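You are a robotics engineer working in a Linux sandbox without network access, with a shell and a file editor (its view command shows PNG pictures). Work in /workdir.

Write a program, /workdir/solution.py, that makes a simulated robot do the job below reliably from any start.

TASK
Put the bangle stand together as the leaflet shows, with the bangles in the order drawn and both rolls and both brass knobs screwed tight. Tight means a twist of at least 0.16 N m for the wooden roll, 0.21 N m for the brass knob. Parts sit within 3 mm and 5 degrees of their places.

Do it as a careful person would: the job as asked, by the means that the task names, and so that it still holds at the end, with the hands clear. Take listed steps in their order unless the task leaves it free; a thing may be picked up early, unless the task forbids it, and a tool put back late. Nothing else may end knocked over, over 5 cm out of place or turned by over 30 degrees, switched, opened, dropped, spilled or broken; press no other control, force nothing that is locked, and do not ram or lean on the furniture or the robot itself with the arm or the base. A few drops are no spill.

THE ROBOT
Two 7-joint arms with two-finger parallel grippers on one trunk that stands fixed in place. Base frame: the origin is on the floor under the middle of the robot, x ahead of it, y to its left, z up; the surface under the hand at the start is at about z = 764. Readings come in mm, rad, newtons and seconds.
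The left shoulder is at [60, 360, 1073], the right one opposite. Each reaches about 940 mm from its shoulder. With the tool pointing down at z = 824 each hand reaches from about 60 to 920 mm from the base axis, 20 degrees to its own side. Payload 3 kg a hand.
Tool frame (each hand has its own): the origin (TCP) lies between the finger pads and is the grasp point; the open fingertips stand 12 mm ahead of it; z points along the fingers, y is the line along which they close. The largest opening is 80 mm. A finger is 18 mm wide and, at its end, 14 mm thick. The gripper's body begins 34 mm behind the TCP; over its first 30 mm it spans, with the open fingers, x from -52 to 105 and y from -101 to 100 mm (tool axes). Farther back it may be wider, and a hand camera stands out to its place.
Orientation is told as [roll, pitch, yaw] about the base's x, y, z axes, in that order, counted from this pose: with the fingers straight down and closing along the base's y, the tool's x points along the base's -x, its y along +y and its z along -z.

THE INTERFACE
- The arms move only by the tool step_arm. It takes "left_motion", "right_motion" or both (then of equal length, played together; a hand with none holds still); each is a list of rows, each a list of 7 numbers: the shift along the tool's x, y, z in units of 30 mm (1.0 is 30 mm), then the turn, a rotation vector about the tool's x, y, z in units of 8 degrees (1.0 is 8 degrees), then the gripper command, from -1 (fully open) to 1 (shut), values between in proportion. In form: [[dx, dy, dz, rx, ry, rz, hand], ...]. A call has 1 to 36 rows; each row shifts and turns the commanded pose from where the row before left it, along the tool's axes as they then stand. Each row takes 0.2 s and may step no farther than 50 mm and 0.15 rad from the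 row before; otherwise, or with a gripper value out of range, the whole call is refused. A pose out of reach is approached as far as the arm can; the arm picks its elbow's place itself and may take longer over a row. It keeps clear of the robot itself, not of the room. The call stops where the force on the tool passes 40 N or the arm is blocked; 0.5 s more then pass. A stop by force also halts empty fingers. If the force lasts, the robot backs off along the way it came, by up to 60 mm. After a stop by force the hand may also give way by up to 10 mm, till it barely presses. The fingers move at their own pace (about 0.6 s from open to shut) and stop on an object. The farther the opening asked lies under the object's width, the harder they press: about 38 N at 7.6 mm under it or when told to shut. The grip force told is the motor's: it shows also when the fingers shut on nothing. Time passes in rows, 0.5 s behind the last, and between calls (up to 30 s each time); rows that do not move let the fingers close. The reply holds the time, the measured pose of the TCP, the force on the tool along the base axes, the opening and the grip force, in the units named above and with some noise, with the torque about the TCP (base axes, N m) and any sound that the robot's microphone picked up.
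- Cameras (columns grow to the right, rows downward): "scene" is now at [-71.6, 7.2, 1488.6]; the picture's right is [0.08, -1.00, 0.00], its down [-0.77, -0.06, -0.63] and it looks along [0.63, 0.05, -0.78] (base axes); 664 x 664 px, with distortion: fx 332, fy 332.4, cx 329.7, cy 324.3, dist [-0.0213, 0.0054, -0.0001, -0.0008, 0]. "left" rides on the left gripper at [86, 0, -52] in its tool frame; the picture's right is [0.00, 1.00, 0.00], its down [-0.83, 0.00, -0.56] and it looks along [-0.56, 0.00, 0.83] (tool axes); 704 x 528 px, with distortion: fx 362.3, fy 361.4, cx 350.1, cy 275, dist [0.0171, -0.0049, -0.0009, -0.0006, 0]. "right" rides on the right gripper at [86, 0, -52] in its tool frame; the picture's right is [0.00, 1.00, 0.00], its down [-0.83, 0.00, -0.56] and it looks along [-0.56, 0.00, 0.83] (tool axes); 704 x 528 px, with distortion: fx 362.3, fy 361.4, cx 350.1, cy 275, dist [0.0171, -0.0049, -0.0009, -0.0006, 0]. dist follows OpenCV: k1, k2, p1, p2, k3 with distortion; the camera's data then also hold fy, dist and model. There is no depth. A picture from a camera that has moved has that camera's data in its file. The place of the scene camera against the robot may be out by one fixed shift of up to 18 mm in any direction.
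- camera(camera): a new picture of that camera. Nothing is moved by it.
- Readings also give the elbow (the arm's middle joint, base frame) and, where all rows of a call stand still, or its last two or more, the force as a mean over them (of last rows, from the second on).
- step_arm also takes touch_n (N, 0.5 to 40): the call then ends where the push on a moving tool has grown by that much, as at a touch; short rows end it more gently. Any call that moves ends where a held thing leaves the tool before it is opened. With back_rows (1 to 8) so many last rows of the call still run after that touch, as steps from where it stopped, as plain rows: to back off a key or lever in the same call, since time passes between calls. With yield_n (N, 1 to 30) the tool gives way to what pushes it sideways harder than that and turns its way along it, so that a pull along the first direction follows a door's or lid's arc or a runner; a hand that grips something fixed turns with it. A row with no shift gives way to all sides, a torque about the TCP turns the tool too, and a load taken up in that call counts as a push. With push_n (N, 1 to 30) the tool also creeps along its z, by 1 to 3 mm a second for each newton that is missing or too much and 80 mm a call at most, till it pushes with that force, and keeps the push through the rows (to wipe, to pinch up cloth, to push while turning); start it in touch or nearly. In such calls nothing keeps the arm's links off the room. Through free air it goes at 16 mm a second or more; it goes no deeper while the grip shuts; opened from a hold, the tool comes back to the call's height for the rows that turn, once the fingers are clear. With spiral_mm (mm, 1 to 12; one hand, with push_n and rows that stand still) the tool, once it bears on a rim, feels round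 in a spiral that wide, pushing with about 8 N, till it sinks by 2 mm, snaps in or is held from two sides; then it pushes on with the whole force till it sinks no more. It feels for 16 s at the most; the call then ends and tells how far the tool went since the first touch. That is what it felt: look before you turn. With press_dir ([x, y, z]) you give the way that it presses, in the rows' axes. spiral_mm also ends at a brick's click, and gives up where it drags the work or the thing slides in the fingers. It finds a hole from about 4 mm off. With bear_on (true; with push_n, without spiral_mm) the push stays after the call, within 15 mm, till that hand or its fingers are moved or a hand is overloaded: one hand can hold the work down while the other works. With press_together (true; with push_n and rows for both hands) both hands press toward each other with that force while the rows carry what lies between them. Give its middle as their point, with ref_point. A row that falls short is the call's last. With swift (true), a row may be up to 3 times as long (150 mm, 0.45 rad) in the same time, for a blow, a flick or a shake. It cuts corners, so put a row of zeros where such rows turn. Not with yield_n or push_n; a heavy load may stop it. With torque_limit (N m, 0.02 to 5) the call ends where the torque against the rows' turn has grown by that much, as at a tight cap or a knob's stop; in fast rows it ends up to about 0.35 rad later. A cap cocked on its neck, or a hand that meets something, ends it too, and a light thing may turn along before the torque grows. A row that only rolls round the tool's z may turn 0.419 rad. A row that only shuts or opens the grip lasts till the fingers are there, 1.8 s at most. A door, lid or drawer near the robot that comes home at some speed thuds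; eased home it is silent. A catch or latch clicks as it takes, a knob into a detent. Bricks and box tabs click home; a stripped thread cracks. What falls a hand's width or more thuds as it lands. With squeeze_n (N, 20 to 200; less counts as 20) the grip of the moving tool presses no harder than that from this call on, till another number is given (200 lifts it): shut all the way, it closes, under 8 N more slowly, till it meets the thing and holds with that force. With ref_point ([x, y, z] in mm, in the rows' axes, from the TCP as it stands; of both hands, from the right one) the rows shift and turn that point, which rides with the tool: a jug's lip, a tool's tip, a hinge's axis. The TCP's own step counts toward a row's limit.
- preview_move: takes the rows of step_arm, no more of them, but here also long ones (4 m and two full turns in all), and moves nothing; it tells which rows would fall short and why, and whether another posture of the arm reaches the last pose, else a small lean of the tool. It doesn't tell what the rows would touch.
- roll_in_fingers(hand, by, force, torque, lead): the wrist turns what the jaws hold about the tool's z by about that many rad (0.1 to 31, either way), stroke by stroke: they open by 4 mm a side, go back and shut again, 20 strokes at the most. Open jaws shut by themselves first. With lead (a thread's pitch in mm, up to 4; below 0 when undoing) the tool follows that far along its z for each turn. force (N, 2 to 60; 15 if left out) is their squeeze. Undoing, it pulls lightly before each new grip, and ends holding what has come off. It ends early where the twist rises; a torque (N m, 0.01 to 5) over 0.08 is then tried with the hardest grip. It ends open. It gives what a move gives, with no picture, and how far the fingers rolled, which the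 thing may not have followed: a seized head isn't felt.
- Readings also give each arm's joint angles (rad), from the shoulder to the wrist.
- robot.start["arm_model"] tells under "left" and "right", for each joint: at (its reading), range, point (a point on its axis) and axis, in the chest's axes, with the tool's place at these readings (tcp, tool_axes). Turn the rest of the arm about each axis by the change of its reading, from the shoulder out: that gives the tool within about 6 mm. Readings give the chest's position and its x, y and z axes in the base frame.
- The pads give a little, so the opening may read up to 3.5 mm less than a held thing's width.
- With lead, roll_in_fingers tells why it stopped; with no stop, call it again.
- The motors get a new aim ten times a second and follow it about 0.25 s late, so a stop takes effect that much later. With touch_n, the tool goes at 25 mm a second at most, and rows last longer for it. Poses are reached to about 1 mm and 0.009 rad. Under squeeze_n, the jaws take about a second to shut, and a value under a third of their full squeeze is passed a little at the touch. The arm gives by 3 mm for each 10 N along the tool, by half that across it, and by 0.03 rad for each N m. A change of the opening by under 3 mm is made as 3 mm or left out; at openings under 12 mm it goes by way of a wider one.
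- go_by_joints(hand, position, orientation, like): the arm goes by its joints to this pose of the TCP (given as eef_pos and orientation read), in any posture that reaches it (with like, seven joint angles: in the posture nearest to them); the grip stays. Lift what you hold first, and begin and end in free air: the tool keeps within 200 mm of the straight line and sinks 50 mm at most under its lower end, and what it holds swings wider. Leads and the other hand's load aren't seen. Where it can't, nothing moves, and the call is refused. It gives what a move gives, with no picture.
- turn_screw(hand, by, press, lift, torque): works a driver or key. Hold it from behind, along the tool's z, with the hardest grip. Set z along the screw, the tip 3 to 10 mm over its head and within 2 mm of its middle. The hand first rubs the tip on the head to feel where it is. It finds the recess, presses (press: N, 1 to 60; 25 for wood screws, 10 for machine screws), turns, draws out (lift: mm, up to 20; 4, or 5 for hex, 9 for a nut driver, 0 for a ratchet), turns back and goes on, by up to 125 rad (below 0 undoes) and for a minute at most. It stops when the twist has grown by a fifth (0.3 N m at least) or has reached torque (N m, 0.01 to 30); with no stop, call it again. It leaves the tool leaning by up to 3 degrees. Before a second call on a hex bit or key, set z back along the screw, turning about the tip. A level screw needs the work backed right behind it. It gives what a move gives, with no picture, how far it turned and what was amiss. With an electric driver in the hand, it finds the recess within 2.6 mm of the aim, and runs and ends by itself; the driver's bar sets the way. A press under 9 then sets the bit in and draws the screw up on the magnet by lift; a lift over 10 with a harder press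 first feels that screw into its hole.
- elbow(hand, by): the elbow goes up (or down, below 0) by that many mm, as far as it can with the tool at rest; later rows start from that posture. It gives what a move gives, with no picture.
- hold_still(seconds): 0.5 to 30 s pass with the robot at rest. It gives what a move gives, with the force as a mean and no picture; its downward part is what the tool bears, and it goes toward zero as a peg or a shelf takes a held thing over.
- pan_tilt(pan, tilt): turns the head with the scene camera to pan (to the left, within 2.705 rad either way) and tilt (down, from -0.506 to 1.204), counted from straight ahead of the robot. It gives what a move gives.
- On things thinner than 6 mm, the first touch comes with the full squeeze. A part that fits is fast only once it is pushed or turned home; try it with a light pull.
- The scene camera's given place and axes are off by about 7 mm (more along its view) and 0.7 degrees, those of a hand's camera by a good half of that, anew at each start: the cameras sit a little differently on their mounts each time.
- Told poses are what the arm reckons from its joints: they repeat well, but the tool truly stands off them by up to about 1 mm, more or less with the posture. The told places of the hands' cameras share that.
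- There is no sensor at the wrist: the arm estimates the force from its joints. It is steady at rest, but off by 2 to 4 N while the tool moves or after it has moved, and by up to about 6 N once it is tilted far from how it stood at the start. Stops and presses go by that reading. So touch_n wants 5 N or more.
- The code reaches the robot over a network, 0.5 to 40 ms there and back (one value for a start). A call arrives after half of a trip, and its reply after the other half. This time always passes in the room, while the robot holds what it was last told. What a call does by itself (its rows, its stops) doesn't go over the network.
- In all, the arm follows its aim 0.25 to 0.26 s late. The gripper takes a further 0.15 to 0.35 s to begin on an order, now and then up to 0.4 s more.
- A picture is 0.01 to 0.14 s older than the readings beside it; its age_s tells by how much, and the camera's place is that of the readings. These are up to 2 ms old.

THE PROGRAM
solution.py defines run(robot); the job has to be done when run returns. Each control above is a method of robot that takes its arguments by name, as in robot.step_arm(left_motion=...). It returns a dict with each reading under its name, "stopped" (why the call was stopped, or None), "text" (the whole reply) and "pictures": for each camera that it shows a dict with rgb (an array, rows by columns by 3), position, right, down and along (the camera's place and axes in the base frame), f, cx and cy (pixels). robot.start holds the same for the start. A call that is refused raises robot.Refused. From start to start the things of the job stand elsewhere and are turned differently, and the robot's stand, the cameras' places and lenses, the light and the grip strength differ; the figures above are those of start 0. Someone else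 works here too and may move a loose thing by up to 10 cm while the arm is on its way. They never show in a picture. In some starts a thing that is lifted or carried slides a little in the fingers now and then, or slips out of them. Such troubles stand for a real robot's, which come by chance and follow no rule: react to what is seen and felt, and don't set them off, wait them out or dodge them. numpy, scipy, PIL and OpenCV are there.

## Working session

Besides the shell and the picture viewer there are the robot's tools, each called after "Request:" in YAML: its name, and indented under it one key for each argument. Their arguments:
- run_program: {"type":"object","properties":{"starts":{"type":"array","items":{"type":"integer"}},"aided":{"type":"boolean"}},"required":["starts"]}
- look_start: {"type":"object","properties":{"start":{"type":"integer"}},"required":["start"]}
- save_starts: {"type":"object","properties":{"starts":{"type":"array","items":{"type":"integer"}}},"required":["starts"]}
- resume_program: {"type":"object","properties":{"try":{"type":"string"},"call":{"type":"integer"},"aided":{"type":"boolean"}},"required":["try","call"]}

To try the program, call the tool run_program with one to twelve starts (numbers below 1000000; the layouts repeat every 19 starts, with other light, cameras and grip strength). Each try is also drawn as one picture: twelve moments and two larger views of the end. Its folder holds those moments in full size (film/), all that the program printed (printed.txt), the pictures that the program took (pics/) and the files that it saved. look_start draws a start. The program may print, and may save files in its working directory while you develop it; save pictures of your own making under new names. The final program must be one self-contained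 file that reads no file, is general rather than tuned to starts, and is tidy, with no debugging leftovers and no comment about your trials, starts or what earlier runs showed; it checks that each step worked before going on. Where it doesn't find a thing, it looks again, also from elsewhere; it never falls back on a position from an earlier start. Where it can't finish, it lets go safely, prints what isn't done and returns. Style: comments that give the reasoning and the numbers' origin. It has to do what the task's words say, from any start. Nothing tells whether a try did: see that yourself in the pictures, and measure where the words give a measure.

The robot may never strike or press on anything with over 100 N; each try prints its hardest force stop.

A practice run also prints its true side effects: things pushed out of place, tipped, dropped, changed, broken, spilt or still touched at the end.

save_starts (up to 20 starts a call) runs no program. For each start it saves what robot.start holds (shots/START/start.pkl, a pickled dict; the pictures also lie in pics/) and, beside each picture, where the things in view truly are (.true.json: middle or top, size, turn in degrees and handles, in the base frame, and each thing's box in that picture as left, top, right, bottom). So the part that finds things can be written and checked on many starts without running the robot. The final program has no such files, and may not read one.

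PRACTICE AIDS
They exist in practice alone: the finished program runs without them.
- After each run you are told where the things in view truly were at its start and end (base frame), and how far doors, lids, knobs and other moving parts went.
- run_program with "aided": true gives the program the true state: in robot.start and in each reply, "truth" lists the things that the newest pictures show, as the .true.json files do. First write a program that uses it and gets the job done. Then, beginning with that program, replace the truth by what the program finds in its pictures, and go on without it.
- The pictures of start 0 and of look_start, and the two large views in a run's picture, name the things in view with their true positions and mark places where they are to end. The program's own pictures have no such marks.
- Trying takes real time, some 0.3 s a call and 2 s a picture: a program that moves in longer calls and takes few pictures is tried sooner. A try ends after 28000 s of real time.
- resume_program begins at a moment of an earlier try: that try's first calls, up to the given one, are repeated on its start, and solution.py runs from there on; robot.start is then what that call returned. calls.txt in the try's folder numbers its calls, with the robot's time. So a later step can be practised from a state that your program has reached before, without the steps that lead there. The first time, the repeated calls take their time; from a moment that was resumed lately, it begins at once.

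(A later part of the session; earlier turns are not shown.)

```bash
cd /workdir/dev; cat a_geo.py b_shapes.py c_fit.py
```

```text
"""Puts the bangle stand together: rolls, bangles, top bar, knobs.

Lengths are in mm, angles in rad unless a name says degrees. A pose is a 4 x 4 matrix.
"""
import collections
import functools
import heapq
import itertools

import cv2
import numpy as np
from scipy.ndimage import maximum_filter
from scipy.spatial import ConvexHull, cKDTree
from scipy.spatial.transform import Rotation

X, Y, Z = np.eye(3)
DEG = np.pi / 180


# ---------------------------------------------------------------- geometry

def pose(position=(0, 0, 0), turn=(0, 0, 0)):
    """The pose with this position and this rotation (a matrix or a rotation vector)."""
    result = np.eye(4)
    turn = np.asarray(turn, float)
    result[:3, :3] = turn if turn.ndim == 2 else cv2.Rodrigues(turn)[0]
    result[:3, 3] = position
    return result


def inverse(frame):
    return np.linalg.inv(frame)


def apply(frame, points):
    return np.asarray(points, float) @ frame[:3, :3].T + frame[:3, 3]


def shifted(frame, by):
    return pose(frame[:3, 3] + by, frame[:3, :3])


def raised(frame, by):
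    return shifted(frame, by * Z)


def spun(frame, angle, about=None):
    """The pose turned about the vertical through a point (its own origin if none is given)."""
    about = frame[:3, 3] if about is None else about
    return pose(about, angle * Z) @ shifted(frame, -about)


def unit(vector):
    return vector / (np.linalg.norm(vector) + 1e-12)


def rotation_vector(frame):
    return Rotation.from_matrix(frame[:3, :3]).as_rotvec()


def heading(vector):
    return np.arctan2(vector[1], vector[0])


def wrapped(angle):
    return (angle + np.pi) % (2 * np.pi) - np.pi


def lean(frame):
    """The angle between a part's own z and the vertical."""
    return np.arccos(np.clip(frame[2, 2], -1, 1))


def apart(a, b):
    """The level distance between two poses."""
    return np.linalg.norm(a[:2, 3] - b[:2, 3])


def circle(radius, z, x=0, y=0, sides=48):
    angle = np.linspace(0, 2 * np.pi, sides + 1)
    return np.c_[x + radius * np.cos(angle), y + radius * np.sin(angle), np.full(sides + 1, z)]


def turned(profile, x=0, y=0, sides=48):
    """The corners of a solid of revolution with the profile [(radius, z), ...]."""
    return np.vstack([circle(radius, z, x, y, sides) for radius, z in profile])


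def outline(half_x, half_y, z, radius=0):
    """A closed rectangle, its corners rounded by the radius."""
    ring = circle(radius, z, sides=24)
    corners = [ring[6 * i:6 * i + (7 if radius else 1)] + [sx * (half_x - radius), sy * (half_y - radius), 0]
               for i, (sx, sy) in enumerate([(1, 1), (-1, 1), (-1, -1), (1, -1)])]
    return np.vstack(corners + [corners[0][:1]])


def box(xs, ys, zs):
    return np.array(list(itertools.product(xs, ys, zs)), float)


def along(lines, spacing):
    """Evenly spaced points on polylines, and the lines' directions there."""
    starts = np.vstack([line[:-1] for line in lines])
    steps = np.vstack([np.diff(line, axis=0) for line in lines])
    lengths = np.linalg.norm(steps, axis=1) + 1e-9
    ends = np.cumsum(lengths)
    marks = np.arange(spacing / 2, ends[-1], spacing)
    index = np.searchsorted(ends, marks)
    directions = steps[index] / lengths[index, None]
    return starts[index] + directions * (marks - ends[index] + lengths[index])[:, None], directions


class Shape:
    """A thing as convex solids, whose silhouettes are edges in a picture, and further sharp lines.

    A ring has a bore (radius, height of its upper rim), through which one can look.
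    """

    def __init__(self, solids, lines=(), bore=None):
        self.solids, self.lines, self.bore = solids, list(lines), bore
        self.faces = [np.unique(ConvexHull(solid).equations.round(5), axis=0) for solid in solids]
        self.corners = np.vstack(self.solids + self.lines)
        self.low, self.high = self.corners.min(0), self.corners.max(0)
        self.middle = (self.low + self.high) / 2

    def skin(self):
        """Points about 3 mm apart all over the surface."""
        random, points = np.random.default_rng(0), [self.corners]
        for solid in self.solids:
            for triangle in solid[ConvexHull(solid).simplices]:
                area = np.linalg.norm(np.cross(*(triangle[1:] - triangle[0]))) / 2
                points.append(random.dirichlet([0.7] * 3, int(area / 3) + 1) @ triangle)
        points = np.vstack(points)
        return points[np.unique((points / 3).round(), axis=0, return_index=True)[1]]

    def core(self):
        """Points well inside the material, at which a picture shows the thing's colour."""
        if self.bore:
            return circle(self.bore[0] + 1.4, 0.7 * self.bore[1], sides=32)
        body = self.solids[0]
        return body.mean(0) + 0.6 * (self.skin[::len(self.skin) // 60] - body.mean(0))

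    def edges(self, eye, spacing):
        """Points on the edges that an eye sees, and the edges' directions (all in the thing's frame)."""
        lines = list(self.lines)
        for solid in self.solids:
            rays = solid - eye
            ahead = (rays / np.linalg.norm(rays, axis=1, keepdims=True)).mean(0)
            flat = rays @ np.linalg.svd(ahead[None])[2][1:].T / np.maximum(rays @ ahead, 1)[:, None]
            rim = cv2.convexHull(np.float32(100 * flat), returnPoints=False)[:, 0]
            lines.append(solid[np.r_[rim, rim[0]]])
        points, directions = along(lines, spacing)
        shown = ~self.hides(points, eye, -0.25)
        return points[shown], directions[shown]

    def hides(self, points, eye, margin):
        """Which sight lines pass through the solids grown by the margin (all in the thing's frame)."""
        hidden = np.zeros(len(points), bool)
        for faces in self.faces:
            outside = points @ faces[:, :3].T + faces[:, 3] - margin
            rate = (eye - points) @ faces[:, :3].T + 1e-9
            crossing = -outside / rate
            enter = np.where(rate < 0, crossing, 0).max(1).clip(0)
            hidden |= enter < np.where(rate > 0, crossing, 1).min(1)
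        if self.bore:
            radius, top = self.bore
            at_rim = points + (eye - points) * ((top - points[:, 2]) / (eye[2] - points[:, 2]))[:, None]
            hidden &= np.maximum(np.hypot(*points.T[:2]), np.hypot(*at_rim.T[:2])) > radius + 0.05
        return hidden


# ---------------------------------------------------------------- the kit and the hand
# All sizes were measured in close pictures. A part's frame lies in the middle of its underside,
# z up as it sits in the finished stand, y along the base or the bar.

TABLE_Z = 764
BOARD_HALF, BOARD_HEIGHT = (170, 380), 9
BASE_HEIGHT, BASE_STUD, STUD_Y, STUD_RADIUS = 20, 12, 58, 4
ROLL_RADIUS, ROLL_BODY, ROLL_LENGTH = 21, 66, 89
BANGLE_RADIUS, BANGLE_HEIGHT = 30, 14
BAR_HALF, BAR_HEIGHT = (16, 82), 12
KNOB_RADIUS, KNOB_BAND, KNOB_HEIGHT = 14, 11.3, 21
LEAFLET_SLANT = pose(Z, 27 * DEG * Y)


def stud(z0, z1, y=0):
    return turned([(3.8, z0), (3.8, z1 - 1), (2.8, z1)], y=y, sides=16)


SHAPES = {
    # The board's short edges count three times, as its grain looks much like the long ones.
    'board': Shape([np.vstack([outline(*BOARD_HALF, z) for z in (0, BOARD_HEIGHT)])],
                   [outline(*BOARD_HALF, BOARD_HEIGHT)[i:i + 2] for i in (0, 2, 0, 2)]),
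    'base': Shape([np.vstack([outline(52 - cut, 110 - cut, z, 26 - cut)
                              for cut, z in [(1, 0), (0, 1), (0, BASE_HEIGHT - 2.7), (2.7, BASE_HEIGHT)]])]
                  + [stud(BASE_HEIGHT, BASE_HEIGHT + BASE_STUD, y) for y in (STUD_Y, -STUD_Y)]),
    'roll': Shape([turned([(ROLL_RADIUS, 0), (ROLL_RADIUS, ROLL_BODY - 4), (17, ROLL_BODY)]),
                   stud(ROLL_BODY, ROLL_LENGTH)],
                  [circle(ROLL_RADIUS, z) for z in (0, 14, ROLL_BODY - 4)] + [circle(17, ROLL_BODY), circle(5, 0)]),
    'bangle': Shape([turned([(28.4, 0), (29.3, 0.9), (29.3, BANGLE_HEIGHT - 0.9), (28.4, BANGLE_HEIGHT)])],
                    [circle(26.6, z) for z in (0.4, BANGLE_HEIGHT - 0.4)], bore=(26.6, BANGLE_HEIGHT - 0.4)),
    'bar': Shape([np.vstack([outline(*BAR_HALF, z) for z in (0, BAR_HEIGHT)])],
                 [outline(*BAR_HALF, BAR_HEIGHT)] + [circle(4.7, BAR_HEIGHT, y=y) for y in (STUD_Y, -STUD_Y)]),
    'knob': Shape([turned([(KNOB_RADIUS, 0)] + [(KNOB_RADIUS * np.cos(a), KNOB_BAND + 10 * np.sin(a))
                                                 for a in np.linspace(0, 1.5, 9)], sides=32)],
                  [circle(KNOB_RADIUS, KNOB_BAND), circle(KNOB_RADIUS, 0), circle(4.5, 0)]),
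    # The leaflet (A3) leans back by 27 degrees; its lines are the frames of its lower pictures.
    'leaflet': Shape([apply(LEAFLET_SLANT, box((0, 2), (-210, 210), (3, 297)))],
                     [apply(LEAFLET_SLANT, line) for line in
                      [[(0, y, 10), (0, y, 187)] for y in (-200, -67, 67, 200)]
                      + [[(0, -200, z), (0, 200, z)] for z in (10, 99, 187)]]),
}


@functools.lru_cache
def stand_shape(rolls, with_base=True):
    """So many rolls on their seats, the left one first, with or without the base."""
    roll, seats = SHAPES['roll'], [(0, y, BASE_HEIGHT) for y in (STUD_Y, -STUD_Y)][:rolls]
    return Shape(SHAPES['base'].solids * with_base + [solid + seat for solid in roll.solids for seat in seats],
                 [line + seat for line in roll.lines for seat in seats])


def mirrored(pieces, gap):
    """Both fingers' pieces, given for one finger with y counted from the face of its pad."""
    return [(piece + gap / 2 * Y) * [1, side, 1] for piece in pieces for side in (1, -1)]


FINGER = [box((-9, 9), (0, 14), (-8, 12)),
          np.vstack([box((-9, 9), (6, 16), (-8,)), box((-11, 11), (10, 27), (-37,))])]

# The fingers' sharp edges as the hand's camera sees them, from which its true place is found.
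FINGER_EDGES = [np.array(line, float) for line in (
    [(9, 0, 10.3), (9, 14.45, 10.3), (9, 14.45, -5)], [(9, 9.35, 10.3), (9, 9.35, -5)],
    [(9, 8.2, -5), (-8, 8.2, -5), (-8, 1, -5)], [(9, 16.45, -6), (9, 26.7, -21)])]
CAMERA_MOUNT = pose([86.4, 0, -52.4], -34.25 * DEG * Y) @ pose(turn=90 * DEG * Z)


@functools.lru_cache
def hand_boxes(gap):
    """The corners of boxes round the fingers and, with 3 mm to spare, the body, cable box, camera and wrist."""
    fingers = [box((-9, 9), (0, 14.5), (-8, 12)), box((-10, 10), (2, 21), (-15, -8)), box((-11, 11), (6, 27), (-34, -15))]
    return np.array(mirrored(fingers, gap) + [
        box((-24, 24), (-104, 104), (-108, -31)), box((-55, -21), (-28, 28), (-108, -44)),
        box((21, 111), (-27, 27), (-93, -51)), box((-53, 53), (-53, 53), (-270, -108))])


# ---------------------------------------------------------------- fitting shapes to pictures

# A map of all of the table that the arms reach.
CELL = 2
MAP_CORNER = np.array([140, -720])
MAP_POINTS = np.dstack([*np.mgrid[MAP_CORNER[0]:1200:CELL, MAP_CORNER[1]:720:CELL],
                        np.full((530, 720), TABLE_Z)]).astype(np.float32)


class View:
    """A picture with its camera (x right, y down, z along the view) and the hand that it shows."""

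    # Changes of hue count double: shadows and wood grain are mostly changes of brightness.
    OPPONENT = np.float32([[1 / 3, 1 / 3, 1 / 3], [1.5, -1.5, 0], [0, 1.5, -1.5]])

    def __init__(self, hand, picture, camera, tool, gap):
        self.hand, self.lens = hand, picture
        self.camera, self.tool, self.gap = camera, tool, gap
        self.rgb = cv2.GaussianBlur(np.float32(picture['rgb']), (0, 0), 0.7)
        self.tone = cv2.transform(np.log(self.rgb + 12), self.OPPONENT)
        self.fingers = Shape(mirrored(FINGER, gap))

    def project(self, points):
        seen = (points - self.camera[:3, 3]) @ self.camera[:3, :3]
        depth = np.maximum(seen[..., 2], 1)
        x, y = np.clip(seen[..., 0] / depth, -3, 3), np.clip(seen[..., 1] / depth, -3, 3)
        k1, k2, p1, p2, _ = self.lens['dist']
        r2 = np.minimum(x * x + y * y, 2.5)
        radial = 1 + k1 * r2 + k2 * r2 * r2
        u = x * radial + 2 * p1 * x * y + p2 * (r2 + 2 * x * x)
        v = y * radial + 2 * p2 * x * y + p1 * (r2 + 2 * y * y)
        return np.stack([self.lens['cx'] + self.lens['f'] * u, self.lens['cy'] + self.lens['fy'] * v], -1)

    def inside(self, pixels, border=4):
        return ((pixels > border) & (pixels < np.array(self.rgb.shape[1::-1]) - 1 - border)).all(-1)

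    def open_to(self, points, others):
        """Which points are in the picture and behind neither the fingers nor the others."""
        clear = self.inside(self.project(points))
        for shape, frame, margin in others:
            back = inverse(frame)
            clear &= ~shape.hides(apply(back, points), apply(back, self.camera[:3, 3]), margin)
        return clear

    def from_above(self, image):
        """The image laid on the table's map, and where on the map it shows the table."""
        pixels = self.project(MAP_POINTS)
        shown = np.ones(self.rgb.shape[:2], np.float32)
        for solid in self.fingers.solids:
            cv2.fillConvexPoly(shown, cv2.convexHull(np.int32(self.project(apply(self.tool, solid)))), 0)
        shown = cv2.erode(shown, np.ones((13, 13)))
        ahead = (MAP_POINTS - self.camera[:3, 3]) @ self.camera[:3, 2] > 0
        # Blur first, as a cell of the map covers several pixels of a close picture.
        blur = 0.4 * CELL * self.lens['f'] / (self.camera[2, 3] - TABLE_Z)
        return (sample(cv2.GaussianBlur(image, (0, 0), blur), pixels),
                ahead & self.inside(pixels) & (sample(shown, pixels) > 0.5))

    def grain(self):
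        """For each cell of the map: cosine and sine of twice an edge's direction, and 1 if it is seen."""
        tone, shown = self.from_above(self.tone)
        dx, dy = np.gradient(tone, axis=(0, 1))
        energy = (dx * dx + dy * dy).sum(2) + 0.04 ** 2
        field = np.dstack([(dy * dy - dx * dx).sum(2) / energy, -2 * (dx * dy).sum(2) / energy, np.ones_like(energy)])
        field[[0, -1]] = field[:, [0, -1]] = 0
        return np.float32(cv2.GaussianBlur(field * shown[..., None], (0, 0), 1.0))


def sample(image, pixels):
    return cv2.remap(image, np.float32(pixels), None, cv2.INTER_LINEAR, borderMode=cv2.BORDER_REPLICATE)


def edges_seen(shape, frame, view, others):
    """Points about 5 pixels apart on the edges that the view should show, and their directions."""
    eye = apply(inverse(frame), view.camera[:3, 3])
    points, directions = shape.edges(eye, 5 * np.linalg.norm(eye - shape.middle) / view.lens['f'])
    points, directions = apply(frame, points), directions @ frame[:3, :3].T
    shown = view.open_to(points, others)
    return points[shown], directions[shown]


def edge_evidence(points, directions, view, pivot, reach):
    """Searches the picture across each edge point, up to the reach (pixels) to either side.

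    Gives the offsets and strengths (0 to 1) of the steps found there, and how far each point
    goes across its edge for a small shift and turn of the thing about the pivot.
    """
    pixels = view.project(points)
    flow = view.project(points[:, None] + 0.01 * np.eye(3)) - pixels[:, None]
    tangent = np.einsum('nk,nkj->nj', directions, flow)
    tangent /= np.linalg.norm(tangent, axis=1, keepdims=True) + 1e-12
    normal = tangent[:, ::-1] * [1, -1]
    by_shift = np.einsum('nkj,nj->nk', flow, normal) / 0.01
    slope = np.c_[by_shift, np.cross(points - pivot, by_shift)]

    offsets = np.arange(-reach - 2, reach + 3.)
    line = pixels[:, None] + offsets[:, None] * normal[:, None]
    tones = [sample(view.tone, line + side * tangent[:, None]) for side in (-2, -1, 0, 1, 2)]
    profile = np.mean(tones, 0)
    step = np.linalg.norm(profile[:, 2:] - profile[:, :-2], axis=2) / 2
    lengthwise = np.linalg.norm(tones[0] + tones[1] - tones[3] - tones[4], axis=2)[:, 2:-2] / 6
    before, here, after = step[:, :-2], step[:, 1:-1], step[:, 2:]
    peak = (here > before) & (here >= after)
    # A step of 3 % a pixel is twice the pictures' grain; an edge that runs aslant is another edge.
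    strength = peak * here ** 2 / (here ** 2 + 0.03 ** 2 + 6 * lengthwise ** 2)
    between = np.where(peak, (before - after) / (2 * (before - 2 * here + after) - 1e-9), 0)
    best = np.argsort(-strength, axis=1)[:, :max(4, reach)]
    return np.take_along_axis(offsets[2:-2] + between, best, 1), np.take_along_axis(strength, best, 1), slope


def best_change(offsets, strengths, slope, home, blur, tries):
    """The change of the pose that lays most edge points on steps of the picture.

    The slope is per unit of the expected error, and home is the change back to the expected pose.
    """
    def agreement(changes, width):
        miss = offsets - (changes @ slope.T)[..., None]
        return strengths * np.exp(-0.5 * (miss / width) ** 2)

    def merit(changes, width):
        return agreement(changes, width).max(2).mean(1) - 0.008 * ((changes - home) ** 2).sum(1)

    changes = np.zeros((1, 6))
    if tries:
        drawn = np.vstack([changes, home + np.random.default_rng(0).normal(size=(tries, 6))])
        changes = drawn[np.argsort(-merit(np.float32(drawn), blur))[:12]]
    for width in np.geomspace(blur, 0.8, 10):
        weights = agreement(changes, width)
        weights /= weights.sum(2, keepdims=True) + 0.15
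        # Neighbouring points err alike, so about eight of them count as one measurement.
        normal = np.einsum('cn,ni,nj->cij', weights.sum(2), slope, slope) / (8 * width ** 2) + np.eye(6)
        pull = (weights * offsets).sum(2) @ slope / (8 * width ** 2) + home
        changes = np.linalg.solve(normal, pull[..., None])[..., 0]
    best = changes[np.argmax(merit(changes, 1.0))]
    return best, agreement(best[None], 1.0).max(2)[0]


def fit(shape, guess, views, error, axes=None, others=(), fingers=True):
    """Fits a shape's pose to the views. Gives the pose and the share of its edges that were found.

    The error is that expected of the guess: three shifts and three turns (degrees) along the axes.
    """
    axes = np.eye(3) if axes is None else axes[:3, :3]
    scale = np.kron(np.eye(2), axes) * (np.array(error) * [1, 1, 1, DEG, DEG, DEG])
    frame, total, score = guess, np.zeros(6), 0
    pivot = apply(guess, shape.middle)
    for tries in (1500, 300, 0):
        reach = 4
        seen = [(view, *edges_seen(shape, frame, view, [*others, *[(view.fingers, view.tool, 1.5)] * fingers]))
                for view in views]
        seen = [each for each in seen if len(each[1]) > 8]
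        if sum(len(points) for _, points, _ in seen) < 20:
            return frame, 0
        middle = apply(frame, shape.middle)
        if tries:
            spread = max(np.linalg.norm(edge_evidence(p[::4], d[::4], view, middle, 1)[2] @ scale, axis=1).mean()
                         for view, p, d in seen)
            reach = int(np.clip(2.5 * spread * (1 if tries > 1000 else 0.3), 5, 45))
        found = [edge_evidence(points, directions, view, middle, reach) for view, points, directions in seen]
        offsets, strengths, slope = [np.float32(np.vstack(each)) for each in zip(*found)]
        thin = slice(None, None, 1 + len(slope) // 150 if tries else 1)
        change, agreed = best_change(offsets[thin], strengths[thin], (slope @ scale)[thin], -total,
                                     max(1.2, reach / 8), tries)
        total = total + change
        step = scale @ total
        frame = pose(pivot + step[:3], step[3:]) @ pose(-pivot) @ guess
        score = agreed.mean()
    return frame, score


def likely_poses(shape, stances, views, low, high, count):
    """Slides the shape over the table between two corners, in each stance, and gives the best places."""
    step, tile = 4, 40
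    xs, ys = np.arange(low[0], high[0], step), np.arange(low[1], high[1], step)
    sums = np.zeros((len(stances), len(xs), len(ys), 2), np.float32)
    for view, i, j in itertools.product(views, range(0, len(xs), tile), range(0, len(ys), tile)):
        # Within one tile the camera sees nearly the same edges of the shape.
        eye, x, y = view.camera[:3, 3], xs[i:i + tile], ys[j:j + tile]
        centre = np.array([x.mean(), y.mean(), TABLE_Z + BOARD_HEIGHT / 2])
        if not view.inside(view.project(centre), -150):
            continue
        for total, stance in zip(sums, stances):
            frame = shifted(stance, centre)
            points, directions = shape.edges(apply(inverse(frame), eye), np.ptp(shape.corners, axis=0).max() / 10)
            rays, directions = apply(frame, points) - eye, directions @ frame[:3, :3].T
            rays, directions = rays[rays[:, 2] < -30], directions[rays[:, 2] < -30]
            angle = 2 * heading((directions - rays * directions[:, 2:] / rays[:, 2:]).T)
            stretch = (TABLE_Z - eye[2]) / rays[:, 2:]
            rows, columns = [np.int32((eye[k] + (rays[:, k, None] + line - centre[k]) * stretch - MAP_CORNER[k]) / CELL
                                      + 0.5).clip(0, MAP_POINTS.shape[k] - 1) for k, line in enumerate((x, y))]
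            met = view.grain.reshape(-1, 3).take(rows[:, :, None] * MAP_POINTS.shape[1] + columns[:, None], axis=0)
            weights = np.zeros((len(rays), 3, 2), np.float32)
            weights[:, 0, 0], weights[:, 1, 0], weights[:, 2, 1] = np.cos(angle), np.sin(angle), 1
            total[i:i + tile, j:j + tile] += np.tensordot(met, weights, ([0, 3], [0, 1])) / max(len(rays), 1)
    scores = sums[..., 0] / (sums[..., 1] + 0.5)
    peaks = np.argwhere((scores > 0.05) & (scores == maximum_filter(scores, (3, 7, 7))))
    peaks = peaks[np.argsort(-scores[tuple(peaks.T)])[:count]]
    return [shifted(stances[k], (xs[i], ys[j], 0)) for k, i, j in peaks]


def true_mount(view):
    """The camera's pose on the hand, from where it sees the fingers. Gives it with the fit's score."""
    shape = Shape([], mirrored(FINGER_EDGES, view.gap))
    # The camera may sit up to 7 mm and 0.6 degrees off its drawing.
    frame, _ = max((fit(shape, view.tool @ pose(offset), [view], (2, 2, 2, 0.3, 0.3, 0.3), view.tool, fingers=False)
                    for offset in box(*[(-4, 0, 4)] * 3)), key=lambda result: result[1])
    frame, score = fit(shape, pose(frame[:3, 3], view.tool[:3, :3]), [view], (3, 3, 3, 0.3, 0.3, 0.3), view.tool,
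                       fingers=False)
    return inverse(frame) @ view.camera, score
```

```bash
cd /workdir/dev; cat d_see.py e_arm.py
```

```text
# ---------------------------------------------------------------- what is on the table

def yaws(start, stop, step, stance=np.eye(4)):
    return [pose(turn=angle * DEG * Z) @ stance for angle in np.arange(start, stop, step)]


def on_its_side(radius, middle):
    return pose(radius * Z, 90 * DEG * Y) @ pose(-middle * Z)


# For each kind: the ways it can rest, and how many places the search proposes.
STANCES = {
    'board': (yaws(-12, 12, 1), 10),
    'leaflet': (yaws(-20, 21, 2), 40),
    'base': (yaws(-90, 90, 6), 12),
    'bar': (yaws(-90, 90, 6), 30),
    'bangle': ([np.eye(4)], 16),
    'knob': ([np.eye(4)] + yaws(0, 360, 30, on_its_side(KNOB_RADIUS, KNOB_HEIGHT / 2)), 60),
    'roll': ([np.eye(4)] + yaws(0, 360, 10, on_its_side(ROLL_RADIUS, ROLL_BODY / 2)), 200),
}
KIT = {'bar': 1, 'bangle': 6, 'knob': 2, 'roll': 2}

# Hues (see View.tone) less that of the kit's board, which cancels light and colour cast, and their spreads.
HUES = {
    'base': ((0.02, -0.28), (0.35, 0.2)), 'bar': ((0.06, -0.26), (0.4, 0.22)),
    'roll': ((-0.08, -0.04), (0.15, 0.2)), 'knob': ((0.06, 0.92), (0.25, 0.45)),
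    'red bangle': ((1.2, -0.2), (0.7, 0.4)), 'blue bangle': ((-0.65, -1.2), (0.45, 0.55)),
    'yellow bangle': ((0.03, 1.5), (0.35, 1.0)), 'white bangle': ((-0.23, -0.33), (0.2, 0.2)),
    'green bangle': ((-1.0, 0.15), (0.6, 0.6)), 'purple bangle': ((0.4, -1.4), (0.4, 0.6)),
}
# True things show 0.4 to 0.85 of their edges, chance likenesses of the right hue a third at most.
SEEN = 0.34


class Part:
    def __init__(self, kind, frame):
        self.kind, self.name, self.frame, self.shape = kind, kind, frame, SHAPES[kind]

    @property
    def middle(self):
        body = self.shape.solids[0]
        return apply(self.frame, (body.min(0) + body.max(0)) / 2)

    @property
    def cloud(self):
        return apply(self.frame, self.shape.skin)

    @property
    def occluder(self):
        return self.shape, self.frame, 1.0

    def covers(self, points, margin=0):
        """Which points lie over or under the box round the thing."""
        local = apply(inverse(self.frame), points)
        return (np.abs(local - self.shape.middle) < (self.shape.high - self.shape.low) / 2 + margin)[..., :2].all(-1)

    def overlaps(self, others):
        return any(np.linalg.norm(self.cloud[:, :2] - other.middle[:2], axis=1).min() < 6
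                   or np.linalg.norm(self.middle[:2] - other.middle[:2]) < 20 for other in others)


class Room:
    """What is known of the table: the board, the leaflet, the stand so far, loose parts and clutter."""

    def __init__(self):
        self.board = self.leaflet = self.base = None
        # The last part on the stand is pending as long as it is not yet checked or tight.
        self.built, self.loose, self.pending = [], [], None
        self.clutter = np.zeros((0, 3))
        self.board_hue = {}

    def things(self, without=None):
        return [part for part in (self.leaflet, self.base, *self.built, *self.loose) if part and part is not without]

    def ground(self, points, margin=0):
        """The height of the table, the board or the base under each point."""
        heights = np.full(np.shape(points)[:-1], float(TABLE_Z))
        for part, thickness in ((self.board, BOARD_HEIGHT), (self.base, BASE_HEIGHT)):
            if part:
                heights += thickness * part.covers(points, margin)
        return heights

    def move_stand(self, frame):
        change = frame @ inverse(self.base.frame)
        for part in (self.base, *self.built):
            part.frame = change @ part.frame

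    def fit_stand(self, guess, views, shift, others=()):
        """Fits the base, level on the board, together with its finished rolls. Gives the pose and the score."""
        rolls = [part for part in self.built if part.kind == 'roll' and part is not self.pending]
        # The base looks the same after half a turn; it has not been turned that far.
        turn = wrapped(2 * heading(guess[:3, 0]) - 2 * heading(self.base.frame[:3, 0])) / 2 + heading(self.base.frame[:3, 0])
        guess = pose([*guess[:2, 3], TABLE_Z + BOARD_HEIGHT], turn * Z)
        change = guess @ inverse(self.base.frame)
        others = [*others, *[(part.shape, change @ part.frame, 1) for part in self.built if part not in rolls]]
        frame, score = fit(stand_shape(len(rolls)), guess, views, (shift, shift, 0.7, 0.15, 0.15, shift), others=others)
        if len(rolls) == 2 and score > SEEN:
            # The rolls are what further parts go on, so they have the last word.
            finer, share = fit(stand_shape(2, False), frame, views, (1, 1, 0.5, 0.1, 0.1, 0.5), others=others)
            frame = finer if share > SEEN else frame
        return frame, score

    def occluders(self, part):
        return [other.occluder for other in self.things(part)
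                if other is self.leaflet or np.linalg.norm(other.middle - part.middle) < 170]

    def name_by_hue(self, part, views):
        """Names the part after the hue that it shows most, and gives that hue's share."""
        core = apply(part.frame, part.shape.core)
        leaflet = [self.leaflet.occluder] if self.leaflet else []
        pixels = [view.project(core[view.open_to(core, [(view.fingers, view.tool, 2), *leaflet])]) for view in views]
        hues = [sample(view.tone, shown[None])[0, :, 1:] - self.board_hue[view.hand]
                for view, shown in zip(views, pixels) if len(shown)]
        if not hues:
            return 0
        shares = {name: (np.linalg.norm((np.vstack(hues) - hue) / spread, axis=1) < 1).mean()
                  for name, (hue, spread) in HUES.items() if name.endswith(part.kind)}
        # Every bangle is white where it gleams, so any colour outweighs white.
        part.name = max(shares, key=lambda name: shares[name] * (0.25 if 'white' in name else 1))
        return shares[part.name] * (2 if part.kind == 'bangle' else 1)

    def rested(self, part):
        """The part's pose when it lies level on what is under its middle."""
        axis, middle = part.frame[:3, 2], part.middle
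        level = np.sign(axis[2]) * Z if abs(axis[2]) > 0.7 else unit(axis * [1, 1, 0])
        frame = pose(middle, np.arccos(min(axis @ level, 1)) * unit(np.cross(axis, level))) @ shifted(part.frame, -middle)
        return raised(frame, self.ground(middle) - apply(frame, part.shape.corners)[:, 2].min())

    def refine(self, part, views, shift, turn):
        """Fits a loose part as lying level or, if that is clearly better, as propped on something."""
        others = self.occluders(part)
        frame, score = fit(part.shape, self.rested(part), views, (shift, shift, 0.7, 0.3, 0.3, turn), others=others)
        if part.kind == 'knob':
            # A knob that has fallen may lie on its dome.
            over = frame @ pose(KNOB_HEIGHT * Z, np.pi * Y)
            over, better = fit(part.shape, over, views, (shift, shift, 0.7, 0.3, 0.3, turn), others=others)
            if better > score + 0.12 * np.sign(frame[2, 2].round()):
                part.frame, frame, score = over, over, better
        if score > 0.25:
            doubt = 0.04 if np.ptp(self.ground(apply(frame, part.shape.skin))) else 0.15
            for guess in (raised(frame, 3), part.frame):
                tilted, better = fit(part.shape, guess, views, (shift, shift, 4, 7, 7, turn), others=others)
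                if better > score + doubt:
                    frame, score = tilted, better - doubt
        part.frame = frame
        return score

    def search(self, kind, views, low, high):
        """The things of one kind between two corners of the table, the best seen first."""
        stances, count = STANCES[kind]
        plain, found = kind in ('board', 'leaflet'), []
        leaflet = [self.leaflet.occluder] if self.leaflet and not plain else []
        for guess in likely_poses(SHAPES[kind], stances, views, low, high, count):
            part = Part(kind, raised(guess, TABLE_Z if plain else self.ground(guess[:3, 3])))
            if plain:
                part.frame, score = fit(part.shape, part.frame, views, (7, 7, 0.7, 0.3, 0.3, 1.5))
            elif part.overlaps(self.loose) or self.name_by_hue(part, views) < 0.2:
                continue
            else:
                score = self.refine(part, views, 4, 6) * (self.name_by_hue(part, views) > 0.35)
            # A few straight edges at the border of a picture or of the leaflet prove little.
            shown = np.any([view.open_to(part.cloud[::10], leaflet) for view in views], 0).mean()
            unusual = kind == 'knob' and lean(part.frame) > 1
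            found.append((score * min(1, shown / (0.4 if plain else 0.9)) - 0.12 * unusual, part))
        best = []
        for score, part in sorted(found, key=lambda each: -each[0]):
            part.score = score
            alike = [other for other in best + self.built if other.name == part.name]
            if score > SEEN and not (alike and kind == 'bangle') and not part.overlaps(alike + best + self.loose):
                best.append(part)
        return best

    def take_in(self, views):
        """Finds everything anew in views that cover the table. Tells whether board and base are there."""
        self.loose = []
        if self.board:
            frame, score = fit(self.board.shape, self.board.frame, views, (3, 3, 0.7, 0.1, 0.1, 0.5))
            self.board = Part('board', frame) if score > SEEN else None
        self.board = self.board or next(iter(self.search('board', views, (380, -350), (950, 350))), None)
        if not self.board:
            return False
        for view in views:
            # The views disagree by a millimetre or two; the board's edges bring them together.
            seen, score = fit(self.board.shape, self.board.frame, [view], (2, 2, 1, 0.15, 0.15, 0.2))
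            if score > SEEN:
                view.camera = self.board.frame @ inverse(seen) @ view.camera
        for hand in {view.hand for view in views} - set(self.board_hue):
            tones = [sample(view.tone, pixels[None])[0, view.inside(pixels)] for view in views
                     for pixels in [view.project(self.board.cloud[::50])] if view.hand == hand]
            self.board_hue[hand] = np.median(np.vstack(tones), 0)[1:]
        centre = self.board.middle[:2]
        low, high = np.maximum(centre - (380, 520), MAP_CORNER), centre + (350, 520)
        self.leaflet, *_ = self.search('leaflet', views, centre + (120, -300), centre + (400, 300)) + [self.leaflet]

        self.base = self.base or Part('base', self.board.frame)
        stances, count = STANCES['base']
        guesses = likely_poses(self.base.shape, stances, views, centre - BOARD_HALF, centre + BOARD_HALF, count)
        fits = [self.fit_stand(guess, views, 4) for guess in [self.base.frame, *guesses]]
        frame, score = max(((frame, score * (self.name_by_hue(Part('base', frame), views) > 0.3)) for frame, score in fits),
                           key=lambda result: result[1])
        if score < SEEN:
            return False
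        self.move_stand(frame)
        for kind, count in KIT.items():
            count -= sum(part.kind == kind for part in self.built)
            if count:
                self.loose += self.search(kind, views, low, high)[:count]
        self.find_clutter(views)
        return True

    def find_clutter(self, views):
        """Marks the cells of the map where no view shows bare cloth and no known thing is in the way."""
        cells = MAP_POINTS[::3, ::3]
        on_board = self.board.covers(cells, 15)
        rim = self.board.covers(cells, 90) & ~on_board
        bare, seen = on_board.copy(), np.zeros_like(on_board)
        for view in views:
            tone, shown = [layer[::3, ::3] for layer in view.from_above(view.tone)]
            hidden = np.zeros(view.rgb.shape[:2], np.float32)
            for part in self.things():
                cv2.fillConvexPoly(hidden, cv2.convexHull(np.int32(view.project(part.cloud))), 1)
            shown &= view.from_above(hidden)[0][::3, ::3] < 0.01
            if (shown & rim).sum() > 100:
                # Shadows darken the cloth by up to a half but hardly change its hue.
                off = tone - np.median(tone[shown & rim], 0)
                tolerance = 0.17 + 0.15 * np.minimum(off[..., 0], 0)
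                bare |= shown & (off[..., 0] > -0.7) & (np.linalg.norm(off[..., 1:], axis=2) < tolerance)
                seen |= shown
        # Thin lines and spots under 50 mm are the cloth's pattern.
        marked = cv2.morphologyEx(np.uint8(seen & ~bare), cv2.MORPH_OPEN, np.ones((3, 3)))
        _, labels, boxes, _ = cv2.connectedComponentsWithStats(cv2.morphologyEx(marked, cv2.MORPH_CLOSE, np.ones((3, 3))))
        marked = (labels > 0) & (boxes[labels, 2:4].max(2) * 3 * CELL > 50)
        # Tools and cloths stand about 60 mm high; farther out stand boxes and racks.
        far = ~self.board.covers(cells, np.array([320, 170, 0]))
        self.clutter = np.vstack([cells[marked] + height * Z for height in (10, 27, 44, 60)]
                                 + [cells[marked & far][::4] + height * Z for height in range(90, 260, 30)])

    def obstacles(self, without=None):
        return np.float32(np.vstack([self.clutter] + [part.cloud for part in self.things(without)]))


# ---------------------------------------------------------------- the arms

DOWN = pose(turn=np.diag([-1, 1, -1]))


def pointing_down(position, yaw=0, pitch=0):
    """A pose of the tool. At yaw 0 its camera is on the robot's side; pitch raises the camera."""
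    return pose(position, yaw * Z) @ pose(turn=pitch * Y) @ DOWN


def ramp(value, start, end):
    """A cost that is 0 up to the start and 1 at the end."""
    return max(0, (value - start) / (end - start)) ** 2


def mismatch(a, b):
    """The distance and the angle between two poses."""
    step = inverse(a) @ b
    return np.linalg.norm(step[:3, 3]), np.linalg.norm(rotation_vector(step))


def opening_for(width):
    return min(80, width + 11)


class Trouble(Exception):
    """A step did not work as it should."""


class Arm:
    def __init__(self, robot, name):
        self.robot, self.name = robot, name
        self.side = 1 if name == 'left' else -1
        self.shoulder = np.array([60, 360 * self.side, 1073])
        self.rest = pointing_down((330, 480 * self.side, 1080))
        self.read(robot.start)
        # Rows count from the commanded pose, which is not told; the aim keeps track of it.
        self.aim, self.opening = self.tool, 80
        self.mount = None
        # The part in the fingers, its pose in the tool's frame, and the grip that took it.
        self.held = self.hold = self.taken = None

    def read(self, reply):
        turn = Rotation.from_euler('xyz', reply[f'{self.name}_orientation']).as_matrix()
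        self.tool = pose(reply[f'{self.name}_eef_pos'], turn) @ DOWN
        self.gap = reply[f'{self.name}_finger_gap']
        self.squeeze = reply[f'{self.name}_gripper_force']
        self.torque = reply[f'{self.name}_torque'][2]

    def split(self, tool):
        """A pose's swing from straight down, its yaw, and the wrist's roll from the middle of its range."""
        swing = np.arccos(np.clip(-tool[2, 2], -1, 1)) * unit(np.cross(-Z, tool[:3, 2]))
        yaw = heading(pose(turn=-swing)[:3, :3] @ tool[:3, 1]) - np.pi / 2
        outward = unit((tool[:3, 3] - self.shoulder) * [1, 1, 0])
        # The last joint turns 2.86 rad either way from 45 degrees; a swing to the side uses some of that.
        middle = heading(outward) - self.side * 45 * DEG - 1.2 * swing @ outward
        return swing, middle + wrapped(yaw - middle), wrapped(yaw - middle)

    def upright(self, position, roll):
        """The pose straight down with the wrist rolled that far from the middle of its range."""
        return pointing_down(position, roll - self.split(pointing_down(position))[2])

    def strain(self, tool):
        """How awkward a pose is: 0 is easy, about 1 is near a limit. The lengths are the arm model's."""
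        upper, fore, offset, hand = 327, 393, 88, 207
        z = tool[:3, 2]
        reach = tool[:3, 3] - hand * z - self.shoulder
        wrist = reach - offset * unit(reach - (reach @ z) * z)
        length = np.linalg.norm(wrist)
        if not 220 < length < 713:
            return np.inf
        # With the elbow up the forearm slopes down; the wrist bends back from it by 0.57 rad at most.
        slope = (np.arcsin(-wrist[2] / length) + 12 * DEG
                 + np.arccos((length ** 2 + fore ** 2 - upper ** 2) / (2 * length * fore)))
        back = slope - np.arctan2(-z[2], z @ unit(wrist * [1, 1, 0]))
        roll = abs(self.split(tool)[2])
        if back > 0.5 or roll > 2.7:
            return np.inf
        return ramp(length, 640, 713) + ramp(back, -0.25, 0.4) + ramp(roll, 1.0, 2.7)

    def path(self, start, goal, step=40, turn=0.14):
        """Poses along the straight line to the goal, turning the way that the wrist allows."""
        a, b = [np.r_[tool[:3, 3], swing, yaw] for tool in (start, goal) for swing, yaw, _ in [self.split(tool)]]
        angle = np.hypot(np.linalg.norm((b - a)[3:6]), (b - a)[6])
        # Swing and yaw can add up to a little more than their hypotenuse, so the rows keep a reserve.
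        if np.linalg.norm(a[3:6]) + np.linalg.norm(b[3:6]) > 0.1:
            angle *= 1.25
        count = int(max(np.linalg.norm((b - a)[:3]) / step, angle / turn)) + 1
        return [pose(v[:3], v[3:6]) @ pointing_down((0, 0, 0), v[6]) for v in np.linspace(a, b, count + 1)[1:]]

    def rows(self, poses):
        steps = [inverse(a) @ b for a, b in zip([self.aim, *poses], poses)]
        return {f'{self.name}_motion': [
            np.r_[step[:3, 3] / 30, rotation_vector(step) / (8 * DEG), 1 - self.opening / 40].round(6).tolist()
            for step in steps]}

    def reaches(self, corners):
        """Asks the robot whether the arm can go from where it is through these poses."""
        poses = [each for a, b in zip([self.aim, *corners], corners) for each in self.path(a, b, 500, 0.8)]
        try:
            return 'fall short' not in self.robot.preview_move(**self.rows(poses))['text']
        except self.robot.Refused:
            return False

    def play(self, poses, **options):
        """Moves through the poses, one to a row. Gives the reason if the robot stopped early."""
        for first in range(0, len(poses), 36):
            batch = poses[first:first + 36]
            try:
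                reply = self.robot.step_arm(**self.rows(batch), **options)
            except self.robot.Refused as refusal:
                raise Trouble(f'a move was refused ({refusal})')
            self.read(reply)
            self.aim = self.tool if reply['stopped'] or 'push_n' in options else batch[-1]
            if self.held and not self.holds(self.taken.width):
                lost, self.held = self.held, None
                raise Trouble(f'the {lost.name} slipped out of the fingers')
            if reply['stopped']:
                return reply['stopped']
        return None

    def go(self, goal):
        """Moves through free air."""
        for _ in range(3):
            stop = self.play(self.path(self.aim, goal, 30 if self.held else 45))
            if stop:
                raise Trouble(f'the {self.name} arm was stopped on its way ({stop})')
            distance, angle = mismatch(self.tool, goal)
            if distance < 2 and angle < 0.015:
                return
            self.aim = self.tool
        if distance > 6 or angle > 0.05:
            raise Trouble(f'the {self.name} arm fell short of a pose')

    def settle(self, goal):
        """Goes to a near pose and adds what is still missing to the aim, as the joints stick by about 1 mm."""
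        self.go(goal)
        for _ in range(4):
            distance, angle = mismatch(self.tool, goal)
            if apart(self.tool, goal) < 0.5 and distance < 1.2 and angle < 0.008:
                return
            # The joints jump a little as they come free, so two thirds of the error are enough.
            missing = inverse(self.tool) @ goal
            self.play(self.path(self.aim, self.aim @ pose(0.65 * missing[:3, 3], 0.65 * rotation_vector(missing))))

    def lower(self, by):
        """Goes straight down, slowly, and stops at a touch. Gives the way that was left."""
        goal = raised(self.aim, -by)
        stop = self.play(self.path(self.aim, goal, 4), touch_n=8)
        return self.tool[2, 3] - goal[2, 3] if stop else 0

    def fingers(self, opening):
        self.opening = opening
        self.play([self.aim])

    def wait(self):
        self.play([self.aim] * 4)

    def holds(self, width):
        return self.squeeze > 4 and -4.5 < self.gap - width < 3

    def grip(self, width):
        """Closes the fingers with their full force; tells whether they have a thing of that width."""
        self.fingers(width - 12)
        if not self.holds(width):
            self.wait()
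        return self.holds(width)

    def release(self, width):
        self.held = None
        self.fingers(opening_for(width))

    def rolled(self, angle, step):
        """Poses that roll the tool about its own z: clockwise, seen from behind, for an angle above 0."""
        return [self.aim @ pose(turn=each * Z) for each in np.linspace(0, angle, int(abs(angle) / step) + 2)[1:]]

    def look(self):
        """A picture from the hand's camera, taken when the arm has come to rest."""
        self.play([self.aim])
        picture = self.robot.camera(camera=self.name)['pictures'][self.name]
        if self.mount is None:
            mount, score = true_mount(View(self.name, picture, self.tool @ CAMERA_MOUNT, self.tool, self.gap))
            if score < 0.55:
                raise Trouble(f'the {self.name} camera does not make out its fingers')
            self.mount = mount
        return View(self.name, picture, self.tool @ self.mount, self.tool, self.gap)
```

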